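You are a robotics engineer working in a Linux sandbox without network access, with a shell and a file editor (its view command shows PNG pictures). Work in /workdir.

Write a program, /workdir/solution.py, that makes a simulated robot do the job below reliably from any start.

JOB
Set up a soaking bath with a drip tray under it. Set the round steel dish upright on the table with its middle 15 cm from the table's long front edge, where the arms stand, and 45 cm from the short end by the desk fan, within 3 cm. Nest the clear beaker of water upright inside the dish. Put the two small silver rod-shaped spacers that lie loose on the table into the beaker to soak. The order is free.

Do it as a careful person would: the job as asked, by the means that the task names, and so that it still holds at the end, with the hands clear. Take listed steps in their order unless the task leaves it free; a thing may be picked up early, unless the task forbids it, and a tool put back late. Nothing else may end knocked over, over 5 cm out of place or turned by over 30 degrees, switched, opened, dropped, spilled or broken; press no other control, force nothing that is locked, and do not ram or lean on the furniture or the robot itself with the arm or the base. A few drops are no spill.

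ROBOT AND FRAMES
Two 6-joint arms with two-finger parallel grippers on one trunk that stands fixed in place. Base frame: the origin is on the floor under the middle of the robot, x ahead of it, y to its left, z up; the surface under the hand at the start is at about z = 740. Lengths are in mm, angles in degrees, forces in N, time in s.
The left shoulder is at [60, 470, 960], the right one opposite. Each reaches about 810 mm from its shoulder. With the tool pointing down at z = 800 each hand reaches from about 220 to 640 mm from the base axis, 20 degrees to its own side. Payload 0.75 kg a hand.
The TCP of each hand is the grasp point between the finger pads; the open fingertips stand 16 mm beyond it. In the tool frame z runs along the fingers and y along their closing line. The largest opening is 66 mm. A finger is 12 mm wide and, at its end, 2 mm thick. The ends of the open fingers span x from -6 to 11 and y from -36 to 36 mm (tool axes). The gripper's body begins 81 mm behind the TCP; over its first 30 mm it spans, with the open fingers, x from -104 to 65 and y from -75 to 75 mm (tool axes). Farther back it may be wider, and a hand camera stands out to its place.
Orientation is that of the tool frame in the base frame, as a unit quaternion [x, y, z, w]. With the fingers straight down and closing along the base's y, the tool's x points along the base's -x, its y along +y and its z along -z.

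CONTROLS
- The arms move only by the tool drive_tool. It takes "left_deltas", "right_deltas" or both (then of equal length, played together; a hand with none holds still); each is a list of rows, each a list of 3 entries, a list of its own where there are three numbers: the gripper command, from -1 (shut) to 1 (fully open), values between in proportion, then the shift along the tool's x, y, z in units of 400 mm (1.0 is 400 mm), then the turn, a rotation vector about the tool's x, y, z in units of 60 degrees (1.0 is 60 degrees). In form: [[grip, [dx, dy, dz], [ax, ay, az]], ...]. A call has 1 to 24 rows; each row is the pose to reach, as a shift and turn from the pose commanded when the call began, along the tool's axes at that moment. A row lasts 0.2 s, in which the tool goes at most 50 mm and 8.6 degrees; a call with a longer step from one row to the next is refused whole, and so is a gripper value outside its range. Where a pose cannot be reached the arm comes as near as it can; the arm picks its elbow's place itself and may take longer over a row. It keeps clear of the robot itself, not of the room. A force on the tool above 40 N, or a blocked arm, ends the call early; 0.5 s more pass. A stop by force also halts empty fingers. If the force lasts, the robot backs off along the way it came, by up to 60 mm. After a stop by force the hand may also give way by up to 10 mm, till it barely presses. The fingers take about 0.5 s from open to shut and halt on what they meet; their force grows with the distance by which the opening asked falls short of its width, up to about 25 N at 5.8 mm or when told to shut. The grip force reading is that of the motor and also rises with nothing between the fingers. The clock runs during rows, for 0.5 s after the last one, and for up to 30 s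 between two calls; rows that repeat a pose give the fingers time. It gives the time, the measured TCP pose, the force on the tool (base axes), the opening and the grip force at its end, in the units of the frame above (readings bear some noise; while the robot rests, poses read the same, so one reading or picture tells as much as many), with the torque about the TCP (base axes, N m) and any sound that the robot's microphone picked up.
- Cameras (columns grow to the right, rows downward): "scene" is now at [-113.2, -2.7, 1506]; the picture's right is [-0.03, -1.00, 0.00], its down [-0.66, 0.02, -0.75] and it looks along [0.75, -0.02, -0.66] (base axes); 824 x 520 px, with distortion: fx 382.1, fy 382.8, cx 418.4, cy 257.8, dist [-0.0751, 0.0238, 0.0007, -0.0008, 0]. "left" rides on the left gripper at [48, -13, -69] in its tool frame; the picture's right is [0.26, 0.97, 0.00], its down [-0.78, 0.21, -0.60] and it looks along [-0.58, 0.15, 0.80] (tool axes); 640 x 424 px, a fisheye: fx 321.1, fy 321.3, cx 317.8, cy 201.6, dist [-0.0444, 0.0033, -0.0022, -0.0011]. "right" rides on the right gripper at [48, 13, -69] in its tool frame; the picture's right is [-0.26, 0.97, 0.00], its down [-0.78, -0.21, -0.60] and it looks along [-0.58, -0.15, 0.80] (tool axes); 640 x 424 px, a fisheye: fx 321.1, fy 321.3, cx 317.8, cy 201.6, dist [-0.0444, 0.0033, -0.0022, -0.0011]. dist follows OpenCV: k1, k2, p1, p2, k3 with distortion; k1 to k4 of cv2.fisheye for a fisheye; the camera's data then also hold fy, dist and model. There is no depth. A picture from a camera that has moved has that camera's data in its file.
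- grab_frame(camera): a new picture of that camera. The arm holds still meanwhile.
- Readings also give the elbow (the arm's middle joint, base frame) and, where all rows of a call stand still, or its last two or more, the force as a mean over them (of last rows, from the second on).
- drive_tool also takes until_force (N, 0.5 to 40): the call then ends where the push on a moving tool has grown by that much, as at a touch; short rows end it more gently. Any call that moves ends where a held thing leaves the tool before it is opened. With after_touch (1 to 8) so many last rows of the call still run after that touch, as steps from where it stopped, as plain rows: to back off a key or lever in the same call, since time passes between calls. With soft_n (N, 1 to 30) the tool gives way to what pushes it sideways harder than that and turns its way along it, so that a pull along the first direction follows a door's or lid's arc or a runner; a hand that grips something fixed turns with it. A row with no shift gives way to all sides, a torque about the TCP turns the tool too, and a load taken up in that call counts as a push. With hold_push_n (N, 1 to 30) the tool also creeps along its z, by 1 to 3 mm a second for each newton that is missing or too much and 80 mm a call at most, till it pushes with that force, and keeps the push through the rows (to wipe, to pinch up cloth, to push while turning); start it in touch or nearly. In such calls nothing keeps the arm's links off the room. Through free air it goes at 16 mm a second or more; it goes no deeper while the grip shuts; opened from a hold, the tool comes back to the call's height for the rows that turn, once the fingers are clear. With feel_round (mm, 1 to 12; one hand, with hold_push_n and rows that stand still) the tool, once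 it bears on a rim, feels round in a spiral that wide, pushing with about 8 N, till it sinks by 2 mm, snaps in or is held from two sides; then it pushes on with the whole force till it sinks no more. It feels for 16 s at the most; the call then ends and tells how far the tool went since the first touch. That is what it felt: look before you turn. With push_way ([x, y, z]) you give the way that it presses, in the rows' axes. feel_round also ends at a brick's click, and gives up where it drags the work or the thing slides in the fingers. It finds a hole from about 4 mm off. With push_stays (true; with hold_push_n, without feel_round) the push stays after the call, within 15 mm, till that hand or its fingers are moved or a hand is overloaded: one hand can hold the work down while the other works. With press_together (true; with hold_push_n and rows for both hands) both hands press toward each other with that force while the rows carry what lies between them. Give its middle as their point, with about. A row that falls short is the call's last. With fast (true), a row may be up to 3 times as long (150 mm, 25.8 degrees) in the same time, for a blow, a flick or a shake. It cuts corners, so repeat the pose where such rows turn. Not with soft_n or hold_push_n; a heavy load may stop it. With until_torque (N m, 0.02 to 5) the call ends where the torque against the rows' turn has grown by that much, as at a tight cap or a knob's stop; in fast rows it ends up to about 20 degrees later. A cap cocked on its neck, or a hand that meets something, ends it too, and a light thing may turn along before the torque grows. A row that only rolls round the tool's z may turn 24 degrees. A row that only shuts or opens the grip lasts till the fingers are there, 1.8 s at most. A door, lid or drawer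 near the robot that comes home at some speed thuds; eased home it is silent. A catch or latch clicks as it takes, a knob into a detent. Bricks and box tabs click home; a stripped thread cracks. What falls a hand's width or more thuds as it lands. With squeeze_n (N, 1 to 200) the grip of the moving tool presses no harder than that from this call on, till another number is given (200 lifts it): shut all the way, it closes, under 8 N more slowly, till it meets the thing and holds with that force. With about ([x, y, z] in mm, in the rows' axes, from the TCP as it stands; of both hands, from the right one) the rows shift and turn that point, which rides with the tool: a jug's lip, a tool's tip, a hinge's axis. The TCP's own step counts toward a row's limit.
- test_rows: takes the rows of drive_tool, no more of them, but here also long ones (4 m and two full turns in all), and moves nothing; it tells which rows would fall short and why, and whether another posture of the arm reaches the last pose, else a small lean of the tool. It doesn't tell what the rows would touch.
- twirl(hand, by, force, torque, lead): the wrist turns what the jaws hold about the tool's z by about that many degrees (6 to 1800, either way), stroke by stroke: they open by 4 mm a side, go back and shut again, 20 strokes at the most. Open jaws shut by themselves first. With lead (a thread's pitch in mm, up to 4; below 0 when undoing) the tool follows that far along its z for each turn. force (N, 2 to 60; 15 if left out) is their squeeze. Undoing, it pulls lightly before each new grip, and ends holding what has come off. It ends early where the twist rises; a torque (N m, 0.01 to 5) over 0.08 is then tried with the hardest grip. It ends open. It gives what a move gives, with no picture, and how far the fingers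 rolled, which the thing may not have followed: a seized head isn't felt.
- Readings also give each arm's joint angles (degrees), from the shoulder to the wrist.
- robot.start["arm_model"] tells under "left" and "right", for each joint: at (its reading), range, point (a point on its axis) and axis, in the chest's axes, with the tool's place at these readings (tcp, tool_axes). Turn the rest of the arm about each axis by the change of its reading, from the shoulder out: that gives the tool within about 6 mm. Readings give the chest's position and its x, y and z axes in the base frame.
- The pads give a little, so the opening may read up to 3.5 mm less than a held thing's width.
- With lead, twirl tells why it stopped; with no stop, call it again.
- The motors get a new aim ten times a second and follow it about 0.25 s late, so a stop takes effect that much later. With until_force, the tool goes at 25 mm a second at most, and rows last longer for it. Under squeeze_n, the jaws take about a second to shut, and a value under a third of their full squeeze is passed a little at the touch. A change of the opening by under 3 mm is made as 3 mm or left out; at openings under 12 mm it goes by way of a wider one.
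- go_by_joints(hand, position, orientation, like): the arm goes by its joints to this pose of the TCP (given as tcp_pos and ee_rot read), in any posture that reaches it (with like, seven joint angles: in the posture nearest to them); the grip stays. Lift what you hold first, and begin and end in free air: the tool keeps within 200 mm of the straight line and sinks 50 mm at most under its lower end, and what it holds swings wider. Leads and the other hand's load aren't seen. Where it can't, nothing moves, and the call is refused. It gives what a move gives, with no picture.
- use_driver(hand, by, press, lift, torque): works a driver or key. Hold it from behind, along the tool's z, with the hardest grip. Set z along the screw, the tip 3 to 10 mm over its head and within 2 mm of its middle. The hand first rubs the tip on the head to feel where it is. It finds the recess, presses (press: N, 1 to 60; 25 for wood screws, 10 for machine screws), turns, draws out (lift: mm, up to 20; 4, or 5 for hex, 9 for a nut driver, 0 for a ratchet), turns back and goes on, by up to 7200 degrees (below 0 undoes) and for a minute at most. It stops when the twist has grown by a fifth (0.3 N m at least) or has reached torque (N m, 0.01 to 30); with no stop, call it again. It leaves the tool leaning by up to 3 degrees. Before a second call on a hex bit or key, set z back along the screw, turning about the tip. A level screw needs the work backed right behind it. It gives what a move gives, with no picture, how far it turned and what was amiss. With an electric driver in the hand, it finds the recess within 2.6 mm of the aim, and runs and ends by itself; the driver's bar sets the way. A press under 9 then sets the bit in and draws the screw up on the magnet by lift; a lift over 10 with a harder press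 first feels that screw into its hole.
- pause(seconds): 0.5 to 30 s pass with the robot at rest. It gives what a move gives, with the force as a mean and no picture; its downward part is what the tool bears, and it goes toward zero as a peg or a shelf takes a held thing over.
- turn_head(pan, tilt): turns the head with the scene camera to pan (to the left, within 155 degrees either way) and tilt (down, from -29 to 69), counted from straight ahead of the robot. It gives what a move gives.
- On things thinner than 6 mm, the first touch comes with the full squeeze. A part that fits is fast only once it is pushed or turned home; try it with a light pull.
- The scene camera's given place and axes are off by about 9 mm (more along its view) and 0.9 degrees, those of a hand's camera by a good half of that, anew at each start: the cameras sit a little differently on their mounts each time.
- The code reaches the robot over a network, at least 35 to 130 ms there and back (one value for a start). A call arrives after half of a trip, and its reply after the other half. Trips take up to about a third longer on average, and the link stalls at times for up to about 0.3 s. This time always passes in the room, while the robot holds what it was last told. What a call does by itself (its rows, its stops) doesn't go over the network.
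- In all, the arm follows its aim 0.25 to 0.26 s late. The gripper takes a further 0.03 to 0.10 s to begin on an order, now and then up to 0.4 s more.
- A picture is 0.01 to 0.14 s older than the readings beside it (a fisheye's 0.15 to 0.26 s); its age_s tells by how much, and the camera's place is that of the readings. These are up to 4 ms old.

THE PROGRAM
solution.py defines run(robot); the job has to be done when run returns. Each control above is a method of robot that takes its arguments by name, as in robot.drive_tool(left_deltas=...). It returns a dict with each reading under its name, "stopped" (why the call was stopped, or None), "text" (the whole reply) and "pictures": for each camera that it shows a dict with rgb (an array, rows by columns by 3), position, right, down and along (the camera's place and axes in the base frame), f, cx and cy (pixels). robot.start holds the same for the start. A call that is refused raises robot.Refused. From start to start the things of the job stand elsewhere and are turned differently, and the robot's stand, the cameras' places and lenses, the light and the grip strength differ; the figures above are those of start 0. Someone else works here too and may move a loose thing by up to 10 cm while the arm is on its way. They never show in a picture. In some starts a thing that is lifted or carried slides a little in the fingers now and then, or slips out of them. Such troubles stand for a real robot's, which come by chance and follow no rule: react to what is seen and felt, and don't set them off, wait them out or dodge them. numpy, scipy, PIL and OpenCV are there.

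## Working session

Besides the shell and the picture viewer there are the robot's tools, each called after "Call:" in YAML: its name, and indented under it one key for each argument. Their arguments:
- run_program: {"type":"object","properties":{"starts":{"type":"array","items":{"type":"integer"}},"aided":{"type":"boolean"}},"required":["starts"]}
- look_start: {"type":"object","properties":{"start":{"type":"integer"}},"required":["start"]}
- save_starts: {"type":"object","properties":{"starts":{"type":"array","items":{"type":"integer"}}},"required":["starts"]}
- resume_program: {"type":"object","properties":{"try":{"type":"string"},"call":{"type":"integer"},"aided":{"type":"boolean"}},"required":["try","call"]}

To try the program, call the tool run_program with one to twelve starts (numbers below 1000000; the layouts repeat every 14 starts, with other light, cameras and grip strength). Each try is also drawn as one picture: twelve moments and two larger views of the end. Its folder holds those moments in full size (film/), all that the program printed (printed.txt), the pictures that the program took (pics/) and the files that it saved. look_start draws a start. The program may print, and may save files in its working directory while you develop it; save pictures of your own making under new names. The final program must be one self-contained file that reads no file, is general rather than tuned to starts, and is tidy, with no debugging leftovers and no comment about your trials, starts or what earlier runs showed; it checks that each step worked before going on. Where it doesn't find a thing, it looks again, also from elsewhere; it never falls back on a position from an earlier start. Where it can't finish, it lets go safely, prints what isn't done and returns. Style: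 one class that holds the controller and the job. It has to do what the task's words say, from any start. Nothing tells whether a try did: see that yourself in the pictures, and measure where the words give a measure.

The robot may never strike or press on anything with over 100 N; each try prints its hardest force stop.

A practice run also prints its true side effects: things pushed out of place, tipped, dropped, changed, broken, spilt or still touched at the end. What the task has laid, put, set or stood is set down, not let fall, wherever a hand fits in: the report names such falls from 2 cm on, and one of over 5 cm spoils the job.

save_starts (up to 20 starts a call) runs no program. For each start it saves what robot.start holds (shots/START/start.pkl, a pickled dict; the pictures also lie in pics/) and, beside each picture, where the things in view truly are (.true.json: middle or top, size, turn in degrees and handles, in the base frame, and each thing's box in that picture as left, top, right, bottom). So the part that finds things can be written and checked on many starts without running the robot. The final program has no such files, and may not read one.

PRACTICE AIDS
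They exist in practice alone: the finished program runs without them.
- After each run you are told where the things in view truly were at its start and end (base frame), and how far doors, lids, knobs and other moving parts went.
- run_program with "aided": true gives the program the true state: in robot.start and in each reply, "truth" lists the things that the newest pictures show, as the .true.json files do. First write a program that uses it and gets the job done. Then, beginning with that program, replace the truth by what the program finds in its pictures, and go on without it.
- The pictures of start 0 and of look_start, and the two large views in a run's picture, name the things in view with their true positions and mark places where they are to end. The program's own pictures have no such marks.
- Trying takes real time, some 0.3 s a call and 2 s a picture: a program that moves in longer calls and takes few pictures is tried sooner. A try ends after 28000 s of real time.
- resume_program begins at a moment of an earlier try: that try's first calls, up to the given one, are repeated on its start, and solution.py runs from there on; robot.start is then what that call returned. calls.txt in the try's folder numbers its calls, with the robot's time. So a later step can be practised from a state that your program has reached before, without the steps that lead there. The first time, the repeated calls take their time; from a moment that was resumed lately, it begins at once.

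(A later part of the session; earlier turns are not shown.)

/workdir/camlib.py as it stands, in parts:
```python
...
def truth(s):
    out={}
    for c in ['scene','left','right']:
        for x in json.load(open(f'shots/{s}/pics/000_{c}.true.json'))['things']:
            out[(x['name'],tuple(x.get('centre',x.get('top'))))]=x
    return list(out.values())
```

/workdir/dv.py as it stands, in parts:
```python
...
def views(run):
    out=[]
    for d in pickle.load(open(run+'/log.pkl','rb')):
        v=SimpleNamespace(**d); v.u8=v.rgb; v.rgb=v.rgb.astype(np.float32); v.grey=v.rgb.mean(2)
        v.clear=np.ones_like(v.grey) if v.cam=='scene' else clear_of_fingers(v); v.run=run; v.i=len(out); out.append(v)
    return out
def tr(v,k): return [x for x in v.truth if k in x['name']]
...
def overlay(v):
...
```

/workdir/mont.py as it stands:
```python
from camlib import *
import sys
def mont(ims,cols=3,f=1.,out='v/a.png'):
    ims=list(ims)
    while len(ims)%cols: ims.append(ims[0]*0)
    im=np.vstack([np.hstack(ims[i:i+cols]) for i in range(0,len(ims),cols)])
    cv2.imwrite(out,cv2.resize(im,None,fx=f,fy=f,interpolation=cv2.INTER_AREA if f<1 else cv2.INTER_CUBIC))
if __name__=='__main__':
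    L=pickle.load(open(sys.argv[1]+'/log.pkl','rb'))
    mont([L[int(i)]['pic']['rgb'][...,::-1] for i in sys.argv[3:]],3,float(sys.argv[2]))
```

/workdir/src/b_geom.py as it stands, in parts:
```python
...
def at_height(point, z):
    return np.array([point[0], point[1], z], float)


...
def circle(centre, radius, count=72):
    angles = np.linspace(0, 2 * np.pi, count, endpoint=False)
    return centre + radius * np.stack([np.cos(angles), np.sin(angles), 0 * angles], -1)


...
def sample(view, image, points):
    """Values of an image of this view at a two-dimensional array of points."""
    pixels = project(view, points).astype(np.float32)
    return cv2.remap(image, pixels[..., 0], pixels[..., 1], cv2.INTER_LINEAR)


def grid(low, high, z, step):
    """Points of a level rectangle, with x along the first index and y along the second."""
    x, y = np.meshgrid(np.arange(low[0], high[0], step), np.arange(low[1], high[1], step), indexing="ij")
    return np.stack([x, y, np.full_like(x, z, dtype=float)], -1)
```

View /workdir/start0/pics/000_scene.png

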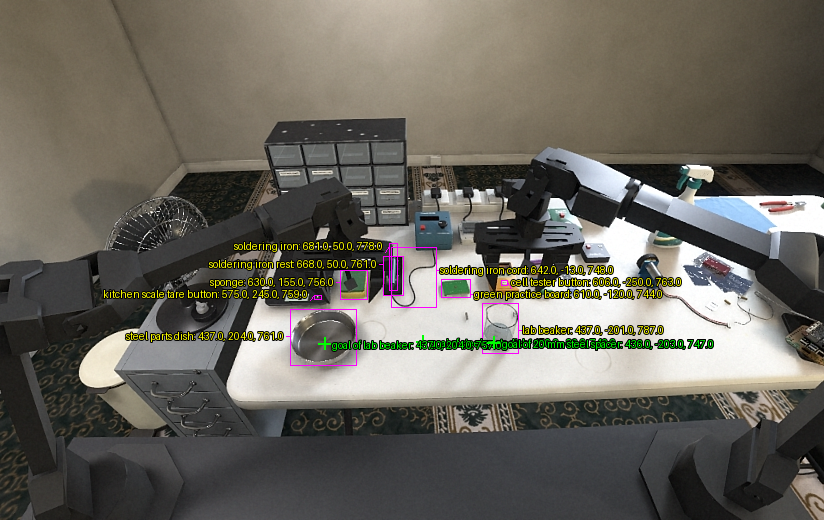

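Call:
run_program:
  starts: [0,1,2,3,4,6,7]
  aided: true

```text
start 0: the program ran to its end; ended at 75 s after 55 calls; force stops 0; side effects: none; picture: runs/007_start0/film.png
truly, at the start (base frame, mm): steel parts dish middle [437.0, 204.0, 761.0], turned -9.0 degrees; table front strip top [435.0, -170.0, 740.0], turned -90.0 degrees; lab beaker middle [437.0, -201.0, 787.0], turned -122.0 degrees; 20 mm steel spacer middle [515.0, -264.0, 743.0], turned -10.0 degrees; 20 mm steel spacer middle [512.0, -139.0, 743.0], turned -180.0 degrees; kitchen scale tare button middle [575.0, 245.0, 759.0], slid to -0.0 (shut 0.0, open 2.0); sponge middle [630.0, 155.0, 756.0]; soldering iron middle [681.0, 50.0, 778.0], turned -90.0 degrees; soldering iron cord middle [642.0, -13.0, 748.0]; soldering iron rest middle [668.0, 50.0, 761.0], turned -90.0 degrees; cell tester button middle [606.0, -250.0, 763.0], slid to -0.0 (shut 0.0, open 2.0); green practice board middle [610.0, -120.0, 744.0], turned -84.0 degrees
truly, at the end (base frame, mm): steel parts dish middle [437.0, 204.0, 761.0], turned -9.0 degrees; table front strip top [435.0, -170.0, 740.0], turned -90.0 degrees; lab beaker middle [437.0, -201.0, 787.0], turned -122.0 degrees; 20 mm steel spacer middle [515.0, -264.0, 743.0], turned -10.0 degrees; kitchen scale tare button middle [575.0, 245.0, 759.0], slid to -0.0 (shut 0.0, open 2.0); green rechargeable cell middle [583.0, -355.0, 747.0], turned -95.0 degrees; cell tester button middle [606.0, -250.0, 763.0], slid to -0.0 (shut 0.0, open 2.0); blue memory card middle [590.0, -440.0, 741.0], turned -98.0 degrees
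truly, parts that move: kitchen scale tare button slides from 0 (shut) to 2 (open) mm: -0 at the start, -0 to -0 on the way, -0 at the end; cell tester button slides from 0 (shut) to 2 (open) mm: -0 at the start, -0 to -0 on the way, -0 at the end; soldering heat dial turns from 0 (shut) to 200 (open) degrees: 0 at the start, 0 to 0 on the way, 0 at the end; soldering station switch slides from 0 (shut) to 14 (open) mm: 0 at the start, 0 to 0 on the way, 0 at the end; card writer button slides from 0 (shut) to 2 (open) mm: -0 at the start, -0 to -0 on the way, -0 at the end; battery pack switch slides from 0 (shut) to 14 (open) mm: 0 at the start, 0 to 0 on the way, 0 at the end; cell charger lid turns from 0 (shut) to 110 (open) degrees: -0 at the start, -0 to -0 on the way, -0 at the end
left [-4.2 -0.7  2.2] [ 3.7  4.5 -1.4]
right [ 0.8 -1.   1.1] [-2.1 -3.7  7.3]

start 1: the program ran to its end; ended at 73 s after 59 calls; force stops 0; side effects: none; picture: runs/007_start1/film.png
truly, at the start (base frame, mm): steel parts dish middle [390.0, 187.0, 761.0], turned 2.0 degrees; table front strip top [385.0, -170.0, 740.0], turned -90.0 degrees; lab beaker middle [356.0, -259.0, 787.0], turned 121.0 degrees; 20 mm steel spacer middle [492.0, -279.0, 743.0], turned 148.0 degrees; 20 mm steel spacer middle [466.0, -138.0, 743.0], turned 175.0 degrees; cell tester button middle [556.0, -250.0, 763.0], slid to -0.0 (shut 0.0, open 2.0); soldering iron middle [631.0, 50.0, 778.0], turned -90.0 degrees; green practice board middle [560.0, -120.0, 744.0], turned -84.0 degrees; orange cell tester middle [585.0, -250.0, 754.0], turned -90.0 degrees; green rechargeable cell middle [533.0, -355.0, 747.0], turned -95.0 degrees; kitchen scale tare button middle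 [525.0, 245.0, 759.0], slid to -0.0 (shut 0.0, open 2.0); sponge middle [580.0, 155.0, 756.0]; soldering iron cord middle [592.0, -13.0, 748.0]; blue rechargeable cell middle [575.0, -358.0, 747.0], turned -91.0 degrees; soldering iron rest middle [618.0, 50.0, 761.0], turned -90.0 degrees; orange rechargeable cell middle [609.0, -361.0, 747.0], turned -87.0 degrees
truly, at the end (base frame, mm): steel parts dish middle [366.0, 97.0, 761.0], turned 3.0 degrees; table front strip top [385.0, -170.0, 740.0], turned -90.0 degrees; lab beaker middle [356.0, -259.0, 787.0], turned 121.0 degrees; kitchen scale tare button middle [525.0, 245.0, 759.0], slid to -0.0 (shut 0.0, open 2.0); green rechargeable cell middle [533.0, -355.0, 747.0], turned -95.0 degrees; cell tester button middle [556.0, -250.0, 763.0], slid to -0.0 (shut 0.0, open 2.0); blue memory card middle [540.0, -440.0, 741.0], turned -98.0 degrees; blue rechargeable cell middle [575.0, -358.0, 747.0], turned -91.0 degrees; orange cell tester middle [585.0, -250.0, 754.0], turned -90.0 degrees; kitchen scale middle [611.0, 300.0, 749.0], turned -90.0 degrees; orange rechargeable cell middle [609.0, -361.0, 747.0], turned -87.0 degrees; sponge middle [580.0, 155.0, 756.0]
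truly, parts that move: cell tester button slides from 0 (shut) to 2 (open) mm: -0 at the start, -0 to -0 on the way, -0 at the end; kitchen scale tare button slides from 0 (shut) to 2 (open) mm: -0 at the start, -0 to -0 on the way, -0 at the end; desk fan vanes turns from 0 (shut) to 180 (open) degrees: 0 at the start, 0 to 0 on the way, 0 at the end; soldering heat dial turns from 0 (shut) to 200 (open) degrees: 0 at the start, 0 to 0 on the way, 0 at the end; card writer button slides from 0 (shut) to 2 (open) mm: -0 at the start, -0 to -0 on the way, -0 at the end; soldering station switch slides from 0 (shut) to 14 (open) mm: 0 at the start, 0 to 0 on the way, 0 at the end; battery pack switch slides from 0 (shut) to 14 (open) mm: 0 at the start, 0 to 0 on the way, 0 at the end
left [-2.1  2.4 -2.8] [ 3.9 -1.2 -9. ]
right [ 1.9 -0.7 -2.6] [ 0.9 -2.7 -5.4]

start 2: the program ran to its end; ended at 80 s after 58 calls; force stops 0; side effects: none; picture: runs/007_start2/film.png
truly, at the start (base frame, mm): steel parts dish middle [350.0, 150.0, 761.0], turned -90.0 degrees; table front strip top [335.0, -170.0, 740.0], turned -90.0 degrees; lab beaker middle [381.0, -277.0, 787.0], turned -110.0 degrees; 20 mm steel spacer middle [309.0, -211.0, 743.0], turned -92.0 degrees; 20 mm steel spacer middle [353.0, -127.0, 743.0], turned 74.0 degrees; soldering iron middle [581.0, 50.0, 778.0], turned -90.0 degrees; sponge middle [530.0, 155.0, 756.0]; kitchen scale tare button middle [475.0, 245.0, 759.0], slid to -0.0 (shut 0.0, open 2.0); soldering iron cord middle [542.0, -13.0, 748.0]; soldering iron rest middle [568.0, 50.0, 761.0], turned -90.0 degrees; cell tester button middle [506.0, -250.0, 763.0], slid to -0.0 (shut 0.0, open 2.0); green practice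 board middle [510.0, -120.0, 744.0], turned -84.0 degrees; green rechargeable cell middle [483.0, -355.0, 747.0], turned -95.0 degrees; orange cell tester middle [535.0, -250.0, 754.0], turned -90.0 degrees; blue rechargeable cell middle [525.0, -358.0, 747.0], turned -91.0 degrees; blue memory card middle [490.0, -440.0, 741.0], turned -98.0 degrees
truly, at the end (base frame, mm): steel parts dish middle [350.0, 150.0, 761.0], turned -90.0 degrees; table front strip top [335.0, -170.0, 740.0], turned -90.0 degrees; lab beaker middle [381.0, -277.0, 787.0], turned -110.0 degrees; 20 mm steel spacer middle [309.0, -211.0, 743.0], turned -92.0 degrees; 20 mm steel spacer middle [353.0, -127.0, 743.0], turned 74.0 degrees; kitchen scale tare button middle [475.0, 245.0, 759.0], slid to -0.0 (shut 0.0, open 2.0); green rechargeable cell middle [483.0, -355.0, 747.0], turned -95.0 degrees; cell tester button middle [506.0, -250.0, 763.0], slid to -0.0 (shut 0.0, open 2.0); blue memory card middle [490.0, -440.0, 741.0], turned -98.0 degrees; blue rechargeable cell middle [525.0, -358.0, 747.0], turned -91.0 degrees; orange cell tester middle [535.0, -250.0, 754.0], turned -90.0 degrees; kitchen scale middle [561.0, 300.0, 749.0], turned -90.0 degrees; orange rechargeable cell middle [559.0, -361.0, 747.0], turned -87.0 degrees; sponge middle [530.0, 155.0, 756.0]; black memory card middle [550.0, -440.0, 741.0], turned -84.0 degrees; green practice board middle [510.0, -120.0, 744.0], turned -84.0 degrees
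truly, parts that move: kitchen scale tare button slides from 0 (shut) to 2 (open) mm: -0 at the start, -0 to -0 on the way, -0 at the end; cell tester button slides from 0 (shut) to 2 (open) mm: -0 at the start, -0 to -0 on the way, -0 at the end; desk fan vanes turns from 0 (shut) to 180 (open) degrees: 0 at the start, 0 to 0 on the way, 0 at the end; soldering heat dial turns from 0 (shut) to 200 (open) degrees: 0 at the start, 0 to 0 on the way, 0 at the end; card writer button slides from 0 (shut) to 2 (open) mm: -0 at the start, -0 to -0 on the way, -0 at the end
left [-1.9  1.3  1.3] [ 6.4 -1.9 -4.7]
right [-0.3  0.6  0.1] [ 6.  -6.1 -9. ]

start 3: the program ran to its end; ended at 85 s after 59 calls; force stops 0; side effects: none; picture: runs/007_start3/film.png
truly, at the start (base frame, mm): steel parts dish middle [435.0, 147.0, 761.0], turned -178.0 degrees; table front strip top [435.0, -170.0, 740.0], turned -90.0 degrees; lab beaker middle [412.0, -278.0, 787.0], turned 105.0 degrees; 20 mm steel spacer middle [476.0, -257.0, 743.0], turned -92.0 degrees; kitchen scale tare button middle [575.0, 245.0, 759.0], slid to -0.0 (shut 0.0, open 2.0)
truly, at the end (base frame, mm): steel parts dish middle [444.0, 235.0, 761.0], turned -179.0 degrees; table front strip top [435.0, -170.0, 740.0], turned -90.0 degrees; lab beaker middle [412.0, -278.0, 787.0], turned 105.0 degrees; 20 mm steel spacer middle [476.0, -257.0, 743.0], turned -92.0 degrees; kitchen scale tare button middle [575.0, 245.0, 759.0], slid to -0.0 (shut 0.0, open 2.0); green rechargeable cell middle [583.0, -355.0, 747.0], turned -95.0 degrees; cell tester button middle [606.0, -250.0, 763.0], slid to -0.0 (shut 0.0, open 2.0); blue memory card middle [590.0, -440.0, 741.0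], turned -98.0 degrees
truly, parts that move: kitchen scale tare button slides from 0 (shut) to 2 (open) mm: -0 at the start, -0 to -0 on the way, -0 at the end; cell tester button slides from 0 (shut) to 2 (open) mm: -0 at the start, -0 to -0 on the way, -0 at the end; desk fan vanes turns from 0 (shut) to 180 (open) degrees: 0 at the start, 0 to 0 on the way, 0 at the end; soldering station switch slides from 0 (shut) to 14 (open) mm: 0 at the start, 0 to 0 on the way, 0 at the end; soldering heat dial turns from 0 (shut) to 200 (open) degrees: 0 at the start, 0 to 0 on the way, 0 at the end; card writer button slides from 0 (shut) to 2 (open) mm: -0 at the start, -0 to -0 on the way, -0 at the end; battery pack switch slides from 0 (shut) to 14 (open) mm: 0 at the start, 0 to 0 on the way, 0 at the end
left [-5.5  0.1  0.4] [ 3.7 -3.1 -8.3]
right [-0.3 -1.6  1.9] [-1.7  2.8 -1.9]

start 4: the program ran to its end; ended at 25 s after 21 calls; force stops 0; side effects: none; picture: runs/007_start4/film.png
truly, at the start (base frame, mm): steel parts dish middle [351.0, 171.0, 761.0], turned -96.0 degrees; table front strip top [335.0, -120.0, 740.0], turned -90.0 degrees; lab beaker middle [317.0, -138.0, 787.0], turned -99.0 degrees; 20 mm steel spacer middle [446.0, -197.0, 743.0], turned 128.0 degrees; 20 mm steel spacer middle [403.0, -140.0, 743.0], turned -55.0 degrees; soldering iron middle [581.0, 100.0, 778.0], turned -90.0 degrees; kitchen scale tare button middle [475.0, 295.0, 759.0], slid to -0.0 (shut 0.0, open 2.0); sponge middle [530.0, 205.0, 756.0]; soldering iron cord middle [542.0, 37.0, 748.0]; soldering iron rest middle [568.0, 100.0, 761.0], turned -90.0 degrees; green practice board middle [510.0, -70.0, 744.0], turned -84.0 degrees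; cell tester button middle [506.0, -200.0, 763.0], slid to -0.0 (shut 0.0, open 2.0); kitchen scale middle [561.0, 350.0, 749.0], turned -90.0 degrees; green rechargeable cell middle [483.0, -305.0, 747.0], turned -95.0 degrees; orange cell tester middle [535.0, -200.0, 754.0], turned -90.0 degrees
truly, at the end (base frame, mm): steel parts dish middle [351.0, 171.0, 761.0], turned -96.0 degrees; lab beaker middle [317.0, -138.0, 787.0], turned -99.0 degrees; 20 mm steel spacer middle [446.0, -197.0, 743.0], turned 128.0 degrees; 20 mm steel spacer middle [403.0, -140.0, 743.0], turned -55.0 degrees; kitchen scale tare button middle [475.0, 295.0, 759.0], slid to -0.0 (shut 0.0, open 2.0); green rechargeable cell middle [483.0, -305.0, 747.0], turned -95.0 degrees; blue memory card middle [490.0, -390.0, 741.0], turned -98.0 degrees; cell tester button middle [506.0, -200.0, 763.0], slid to -0.0 (shut 0.0, open 2.0); blue rechargeable cell middle [525.0, -308.0, 747.0], turned -91.0 degrees; sponge middle [530.0, 205.0, 756.0]; orange rechargeable cell middle [559.0, -311.0, 747.0], turned -87.0 degrees; black memory card middle [550.0, -390.0, 741.0], turned -84.0 degrees; orange cell tester middle [535.0, -200.0, 754.0], turned -90.0 degrees; kitchen scale middle [561.0, 350.0, 749.0], turned -90.0 degrees; purple rechargeable cell middle [601.0, -314.0, 747.0], turned -83.0 degrees; soldering iron middle [581.0, 100.0, 778.0], turned -90.0 degrees
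truly, parts that move: kitchen scale tare button slides from 0 (shut) to 2 (open) mm: -0 at the start, -0 to -0 on the way, -0 at the end; cell tester button slides from 0 (shut) to 2 (open) mm: -0 at the start, -0 to -0 on the way, -0 at the end; card writer button slides from 0 (shut) to 2 (open) mm: -0 at the start, -0 to -0 on the way, -0 at the end; battery pack switch slides from 0 (shut) to 14 (open) mm: 0 at the start, 0 to 0 on the way, 0 at the end
left [3.6 1.4 0.5] [-5.5 -2.3  2.4]
right [-0.1  1.8 -1. ] [ 0.5 -1.7  1.6]
Traceback (most recent call last):
  File "solution.py", line 437, in run
    D=np.array(s.things('dish')[0]['centre']); B=np.array(s.things('beaker')[0]['centre']); S=s.things('spacer'); T=s.things('strip')[0]['top']
                                                                                                                    ~~~~~~~~~~~~~~~~~^^^
IndexError: list index out of range

start 6: the program ran to its end; ended at 79 s after 58 calls; force stops 0; side effects: none; picture: runs/007_start6/film.png
truly, at the start (base frame, mm): steel parts dish middle [381.0, 143.0, 761.0], turned -80.0 degrees; table front strip top [385.0, -170.0, 740.0], turned -90.0 degrees; lab beaker middle [293.0, -244.0, 787.0], turned 91.0 degrees; 20 mm steel spacer middle [362.0, -144.0, 743.0], turned -120.0 degrees; 20 mm steel spacer middle [486.0, -214.0, 743.0], turned 161.0 degrees; kitchen scale tare button middle [525.0, 245.0, 759.0], slid to -0.0 (shut 0.0, open 2.0); soldering iron middle [631.0, 50.0, 778.0], turned -90.0 degrees; sponge middle [580.0, 155.0, 756.0]; soldering iron cord middle [592.0, -13.0, 748.0]; soldering iron rest middle [618.0, 50.0, 761.0], turned -90.0 degrees; cell tester button middle [556.0, -250.0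, 763.0], slid to -0.0 (shut 0.0, open 2.0); green practice board middle [560.0, -120.0, 744.0], turned -84.0 degrees; green rechargeable cell middle [533.0, -355.0, 747.0], turned -95.0 degrees; orange cell tester middle [585.0, -250.0, 754.0], turned -90.0 degrees; kitchen scale middle [611.0, 300.0, 749.0], turned -90.0 degrees; blue rechargeable cell middle [575.0, -358.0, 747.0], turned -91.0 degrees
truly, at the end (base frame, mm): steel parts dish middle [381.0, 143.0, 761.0], turned -80.0 degrees; table front strip top [385.0, -170.0, 740.0], turned -90.0 degrees; lab beaker middle [293.0, -244.0, 787.0], turned 91.0 degrees; 20 mm steel spacer middle [362.0, -144.0, 743.0], turned -120.0 degrees; 20 mm steel spacer middle [486.0, -214.0, 743.0], turned 161.0 degrees; kitchen scale tare button middle [525.0, 245.0, 759.0], slid to -0.0 (shut 0.0, open 2.0); green rechargeable cell middle [533.0, -355.0, 747.0], turned -95.0 degrees; cell tester button middle [556.0, -250.0, 763.0], slid to -0.0 (shut 0.0, open 2.0); blue memory card middle [540.0, -440.0, 741.0], turned -98.0 degrees; blue rechargeable cell middle [575.0, -358.0, 747.0], turned -91.0 degrees; orange cell tester middle [585.0, -250.0, 754.0], turned -90.0 degrees; orange rechargeable cell middle [609.0, -361.0, 747.0], turned -87.0 degrees; kitchen scale middle [611.0, 300.0, 749.0], turned -90.0 degrees; black memory card middle [600.0, -440.0, 741.0], turned -84.0 degrees; sponge middle [580.0, 155.0, 756.0]
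truly, parts that move: kitchen scale tare button slides from 0 (shut) to 2 (open) mm: -0 at the start, -0 to -0 on the way, -0 at the end; cell tester button slides from 0 (shut) to 2 (open) mm: -0 at the start, -0 to -0 on the way, -0 at the end; desk fan vanes turns from 0 (shut) to 180 (open) degrees: 0 at the start, 0 to 0 on the way, 0 at the end; soldering heat dial turns from 0 (shut) to 200 (open) degrees: 0 at the start, 0 to 0 on the way, 0 at the end; soldering station switch slides from 0 (shut) to 14 (open) mm: 0 at the start, 0 to 0 on the way, 0 at the end; card writer button slides from 0 (shut) to 2 (open) mm: -0 at the start, -0 to -0 on the way, -0 at the end; battery pack switch slides from 0 (shut) to 14 (open) mm: 0 at the start, 0 to 0 on the way, 0 at the end
left [-1.2  1.8 -2.8] [-0.6 -1.3  1.5]
right [-2.5  0.6 -2.1] [ 0.2 -0.8 -2. ]

start 7: the program ran to its end; ended at 72 s after 57 calls; force stops 0; side effects: none; picture: runs/007_start7/film.png
truly, at the start (base frame, mm): steel parts dish middle [400.0, 150.0, 761.0], turned -90.0 degrees; table front strip top [385.0, -170.0, 740.0], turned -90.0 degrees; lab beaker middle [306.0, -216.0, 787.0], turned 5.0 degrees; 20 mm steel spacer middle [394.0, -122.0, 743.0], turned -19.0 degrees; kitchen scale tare button middle [525.0, 245.0, 759.0], slid to -0.0 (shut 0.0, open 2.0); soldering iron middle [631.0, 50.0, 778.0], turned -90.0 degrees; sponge middle [580.0, 155.0, 756.0]; soldering iron cord middle [592.0, -13.0, 748.0]; soldering iron rest middle [618.0, 50.0, 761.0], turned -90.0 degrees; green practice board middle [560.0, -120.0, 744.0], turned -84.0 degrees; cell tester button middle [556.0, -250.0, 763.0], slid to -0.0 (shut 0.0, open 2.0); kitchen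 scale middle [611.0, 300.0, 749.0], turned -90.0 degrees
truly, at the end (base frame, mm): steel parts dish middle [400.0, 150.0, 761.0], turned -90.0 degrees; table front strip top [385.0, -170.0, 740.0], turned -90.0 degrees; lab beaker middle [306.0, -216.0, 787.0], turned 5.0 degrees; 20 mm steel spacer middle [394.0, -122.0, 743.0], turned -19.0 degrees; 20 mm steel spacer middle [489.0, -200.0, 743.0], turned 14.0 degrees; kitchen scale tare button middle [525.0, 245.0, 759.0], slid to -0.0 (shut 0.0, open 2.0); green rechargeable cell middle [533.0, -355.0, 747.0], turned -95.0 degrees; cell tester button middle [556.0, -250.0, 763.0], slid to -0.0 (shut 0.0, open 2.0); blue memory card middle [540.0, -440.0, 741.0], turned -98.0 degrees; blue rechargeable cell middle [575.0, -358.0, 747.0], turned -91.0 degrees; orange cell tester middle [585.0, -250.0, 754.0], turned -90.0 degrees; orange rechargeable cell middle [609.0, -361.0, 747.0], turned -87.0 degrees; kitchen scale middle [611.0, 300.0, 749.0], turned -90.0 degrees; black memory card middle [600.0, -440.0, 741.0], turned -84.0 degrees
truly, parts that move: kitchen scale tare button slides from 0 (shut) to 2 (open) mm: -0 at the start, -0 to -0 on the way, -0 at the end; cell tester button slides from 0 (shut) to 2 (open) mm: -0 at the start, -0 to -0 on the way, -0 at the end; soldering station switch slides from 0 (shut) to 14 (open) mm: 0 at the start, 0 to 0 on the way, 0 at the end; soldering heat dial turns from 0 (shut) to 200 (open) degrees: 0 at the start, 0 to 0 on the way, 0 at the end; card writer button slides from 0 (shut) to 2 (open) mm: -0 at the start, -0 to -0 on the way, -0 at the end; battery pack switch slides from 0 (shut) to 14 (open) mm: 0 at the start, 0 to 0 on the way, 0 at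 the end
left [ 2.2 -1.6 -4. ] [  7.8   7.7 -15.2]
right [0.6 2.4 0.7] [ 3.4 -1.6 -2.8]
```

```bash
cd /workdir && python3 - <<'E'
from dv import *
for r in sorted(glob.glob('runs/00[67]_*')):
    V=views(r); print(r,[(v.i,v.tag[:2]) for v in V if v.tag!='cal'])
V=views('runs/007_start1'); mont([overlay(v) for v in V[8:20]],3,.8)
E
```

```text
runs/006_start5 [(8, 'sc'), (9, 'ed'), (10, 'ed'), (11, 'di'), (12, 'di'), (13, 'di'), (14, 'su'), (15, 'su'), (16, 'su'), (17, 'su'), (18, 'be'), (19, 'be'), (20, 'ov'), (21, 'sp'), (22, 'sp')]
runs/007_start0 [(8, 'sc'), (9, 'ed'), (10, 'ed'), (11, 'di'), (12, 'di'), (13, 'di'), (14, 'su'), (15, 'su'), (16, 'su'), (17, 'su'), (18, 'be'), (19, 'be'), (20, 'ov'), (21, 'sp'), (22, 'sp')]
runs/007_start1 [(8, 'sc'), (9, 'ed'), (10, 'ed'), (11, 'di'), (12, 'di'), (13, 'di'), (14, 'su'), (15, 'su'), (16, 'su'), (17, 'su'), (18, 'be'), (19, 'be'), (20, 'ov'), (21, 'sp'), (22, 'sp'), (23, 'sp'), (24, 'sp')]
runs/007_start2 [(8, 'sc'), (9, 'ed'), (10, 'ed'), (11, 'di'), (12, 'di'), (13, 'di'), (14, 'su'), (15, 'su'), (16, 'su'), (17, 'su'), (18, 'be'), (19, 'be'), (20, 'ov'), (21, 'sp'), (22, 'sp'), (23, 'sp')]
runs/007_start3 [(8, 'sc'), (9, 'ed'), (10, 'ed'), (11, 'di'), (12, 'di'), (13, 'di'), (14, 'su'), (15, 'su'), (16, 'su'), (17, 'su'), (18, 'be'), (19, 'be'), (20, 'ov'), (21, 'sp'), (22, 'sp'), (23, 'sp')]
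runs/007_start4 [(8, 'sc')]
runs/007_start6 [(8, 'sc'), (9, 'ed'), (10, 'ed'), (11, 'di'), (12, 'di'), (13, 'di'), (14, 'su'), (15, 'su'), (16, 'su'), (17, 'su'), (18, 'be'), (19, 'be'), (20, 'ov'), (21, 'sp'), (22, 'sp'), (23, 'sp')]
runs/007_start7 [(8, 'sc'), (9, 'ed'), (10, 'ed'), (11, 'di'), (12, 'di'), (13, 'di'), (14, 'su'), (15, 'su'), (16, 'su'), (17, 'su'), (18, 'be'), (19, 'be'), (20, 'ov'), (21, 'sp'), (22, 'sp'), (23, 'sp')]
```

View /workdir/v/a.png

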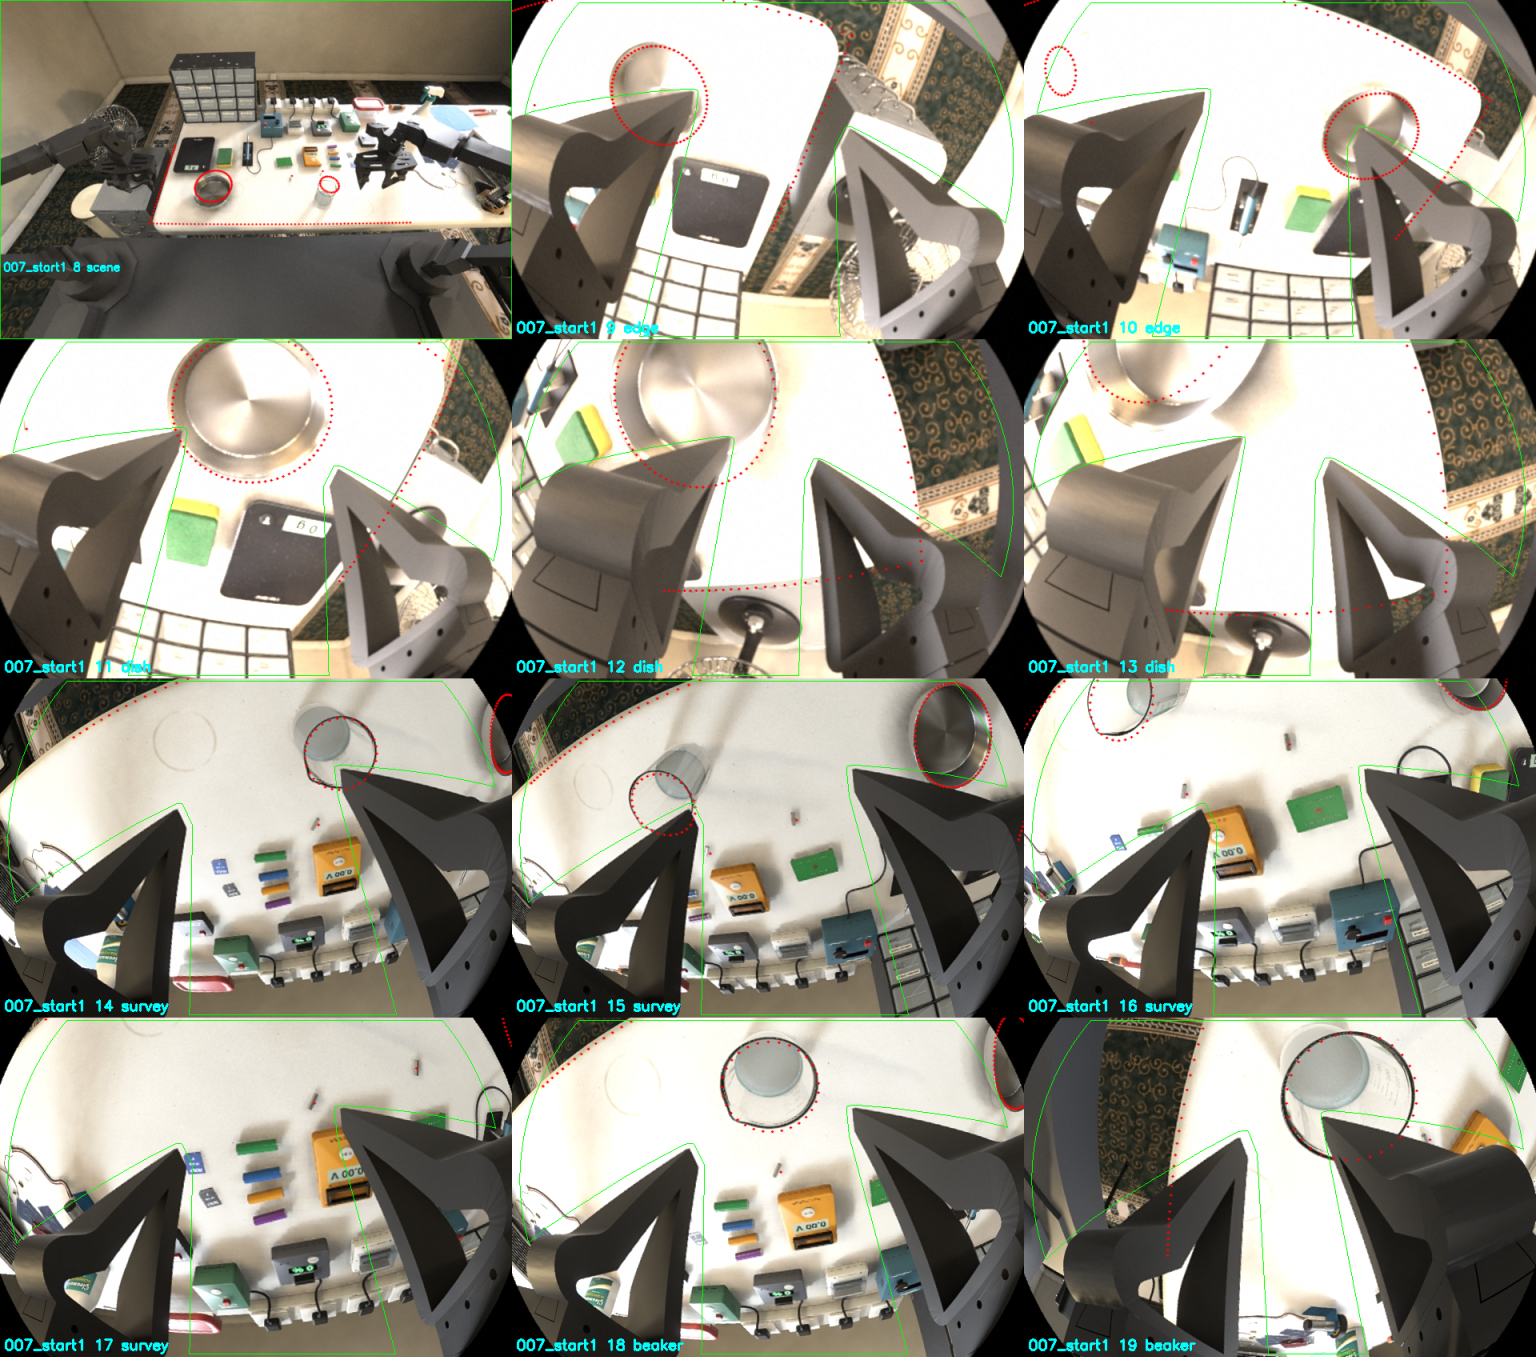

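```bash
cd /workdir && python3 - <<'E'
from dv import *
from camlib import truth
for s in range(14):
    T=truth(s); st=[x for x in T if 'strip' in x['name']]
    g=lambda k:[tuple(int(a) for a in x['centre'][:2]) for x in T if k in x['name']]
    print(s,(st[0]['top'][0]+15,st[0]['top'][1]+140) if st else None,'D',g('dish'),'B',g('beaker'),'S',g('spacer'))
rows=[]
for r in sorted(glob.glob('runs/00[67]_*')):
    V=views(r)
    if len(V)<12: continue
    row=[]
    for i,k,R,z in((11,'dish',73,782),(12,'dish',73,782),(18,'beaker',35,835),(19,'beaker',35,835)):
        v=V[i]; c=at_height(tr(v,k)[0]['centre'],z) if tr(v,k) else np.zeros(3)
        P=np.array([circle(c,q,360) for q in np.arange(R-20,R+15,.33)[:105]])
        row.append(sample(v,v.u8,P)[...,::-1])
    rows+=[cv2.copyMakeBorder(x,2,2,2,2,0) for x in row]
mont(rows,4,1)
E
```

```text
0 (450.0, -30.0) D [(437, 204)] B [(437, -201)] S [(515, -264), (512, -139)]
1 (400.0, -30.0) D [(390, 187)] B [(356, -259)] S [(492, -279), (466, -138)]
2 (350.0, -30.0) D [(350, 150)] B [(381, -277)] S [(309, -211), (353, -127)]
3 (450.0, -30.0) D [(435, 147)] B [(412, -278)] S [(476, -257)]
4 (350.0, 20.0) D [(351, 171)] B [(317, -138)] S [(446, -197), (403, -140)]
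5 (450.0, -30.0) D [(449, 69)] B [(508, -238)] S [(424, -248), (508, -168)]
6 (400.0, -30.0) D [(381, 143)] B [(293, -244)] S [(362, -144), (486, -214)]
7 (400.0, -30.0) D [(400, 150)] B [(306, -216)] S [(394, -122)]
8 (400.0, -80.0) D [(408, 158)] B [(420, -333)] S [(375, -185), (440, -217)]
9 (400.0, -30.0) D [(400, 150)] B [(404, -186)] S [(469, -310), (499, -123)]
10 (350.0, -30.0) D [(337, 126)] B [(245, -249)] S [(369, -170), (455, -144)]
11 (450.0, 20.0) D [(450, 200)] B [(497, -258)] S [(458, -174), (554, -154)]
12 (350.0, -30.0) D [(341, 222)] B [(398, -319)] S [(386, -140), (452, -181)]
13 (350.0, -30.0) D [(338, 89)] B [(286, -257)] S [(432, -224), (455, -86)]
```

View /workdir/v/a.png

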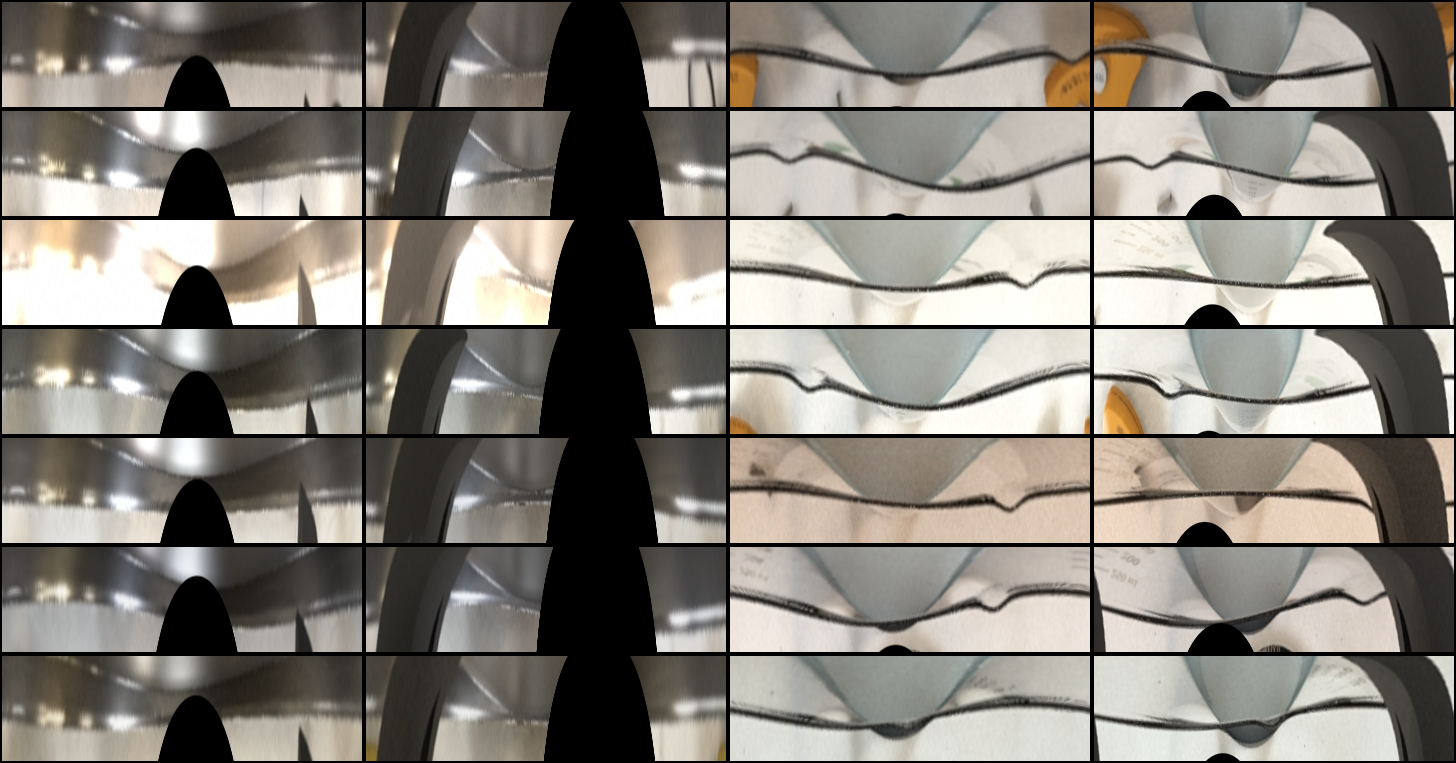

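```bash
cd /workdir && python3 - <<'E'
from dv import *
ims=[]
for r in sorted(glob.glob('runs/00[67]_*')):
    V=views(r)
    if len(V)<12: continue
    S={tuple(x['centre']) for v in V[8:] for x in tr(v,'spacer')}
    for c in sorted(S):
        c=np.array(c); row=[]
        for v in V[14:]:
            if v.tag=='over':continue
            P=grid(c[:2]-24,c[:2]+24,743,.4)[::-1,::-1][:120,:120]
            if sample(v,v.clear,P)[40:80,40:80].mean()>.9:
                im=sample(v,v.u8,P)[...,::-1].copy(); cv2.putText(im,f'{r[-1]}.{v.i} {np.linalg.norm(v.pos-c):.0f}',(2,12),0,.4,(255,0,0)); row.append((np.linalg.norm(v.pos-c),im))
        row=[x[1] for x in sorted(row,key=lambda x:x[0])]; row=(row[:4]+row[4:][-2:]); ims+=row+[np.zeros((120,120,3),np.uint8)]*(6-len(row))
mont(ims,12,1)
E
```

```text
(no output)
```

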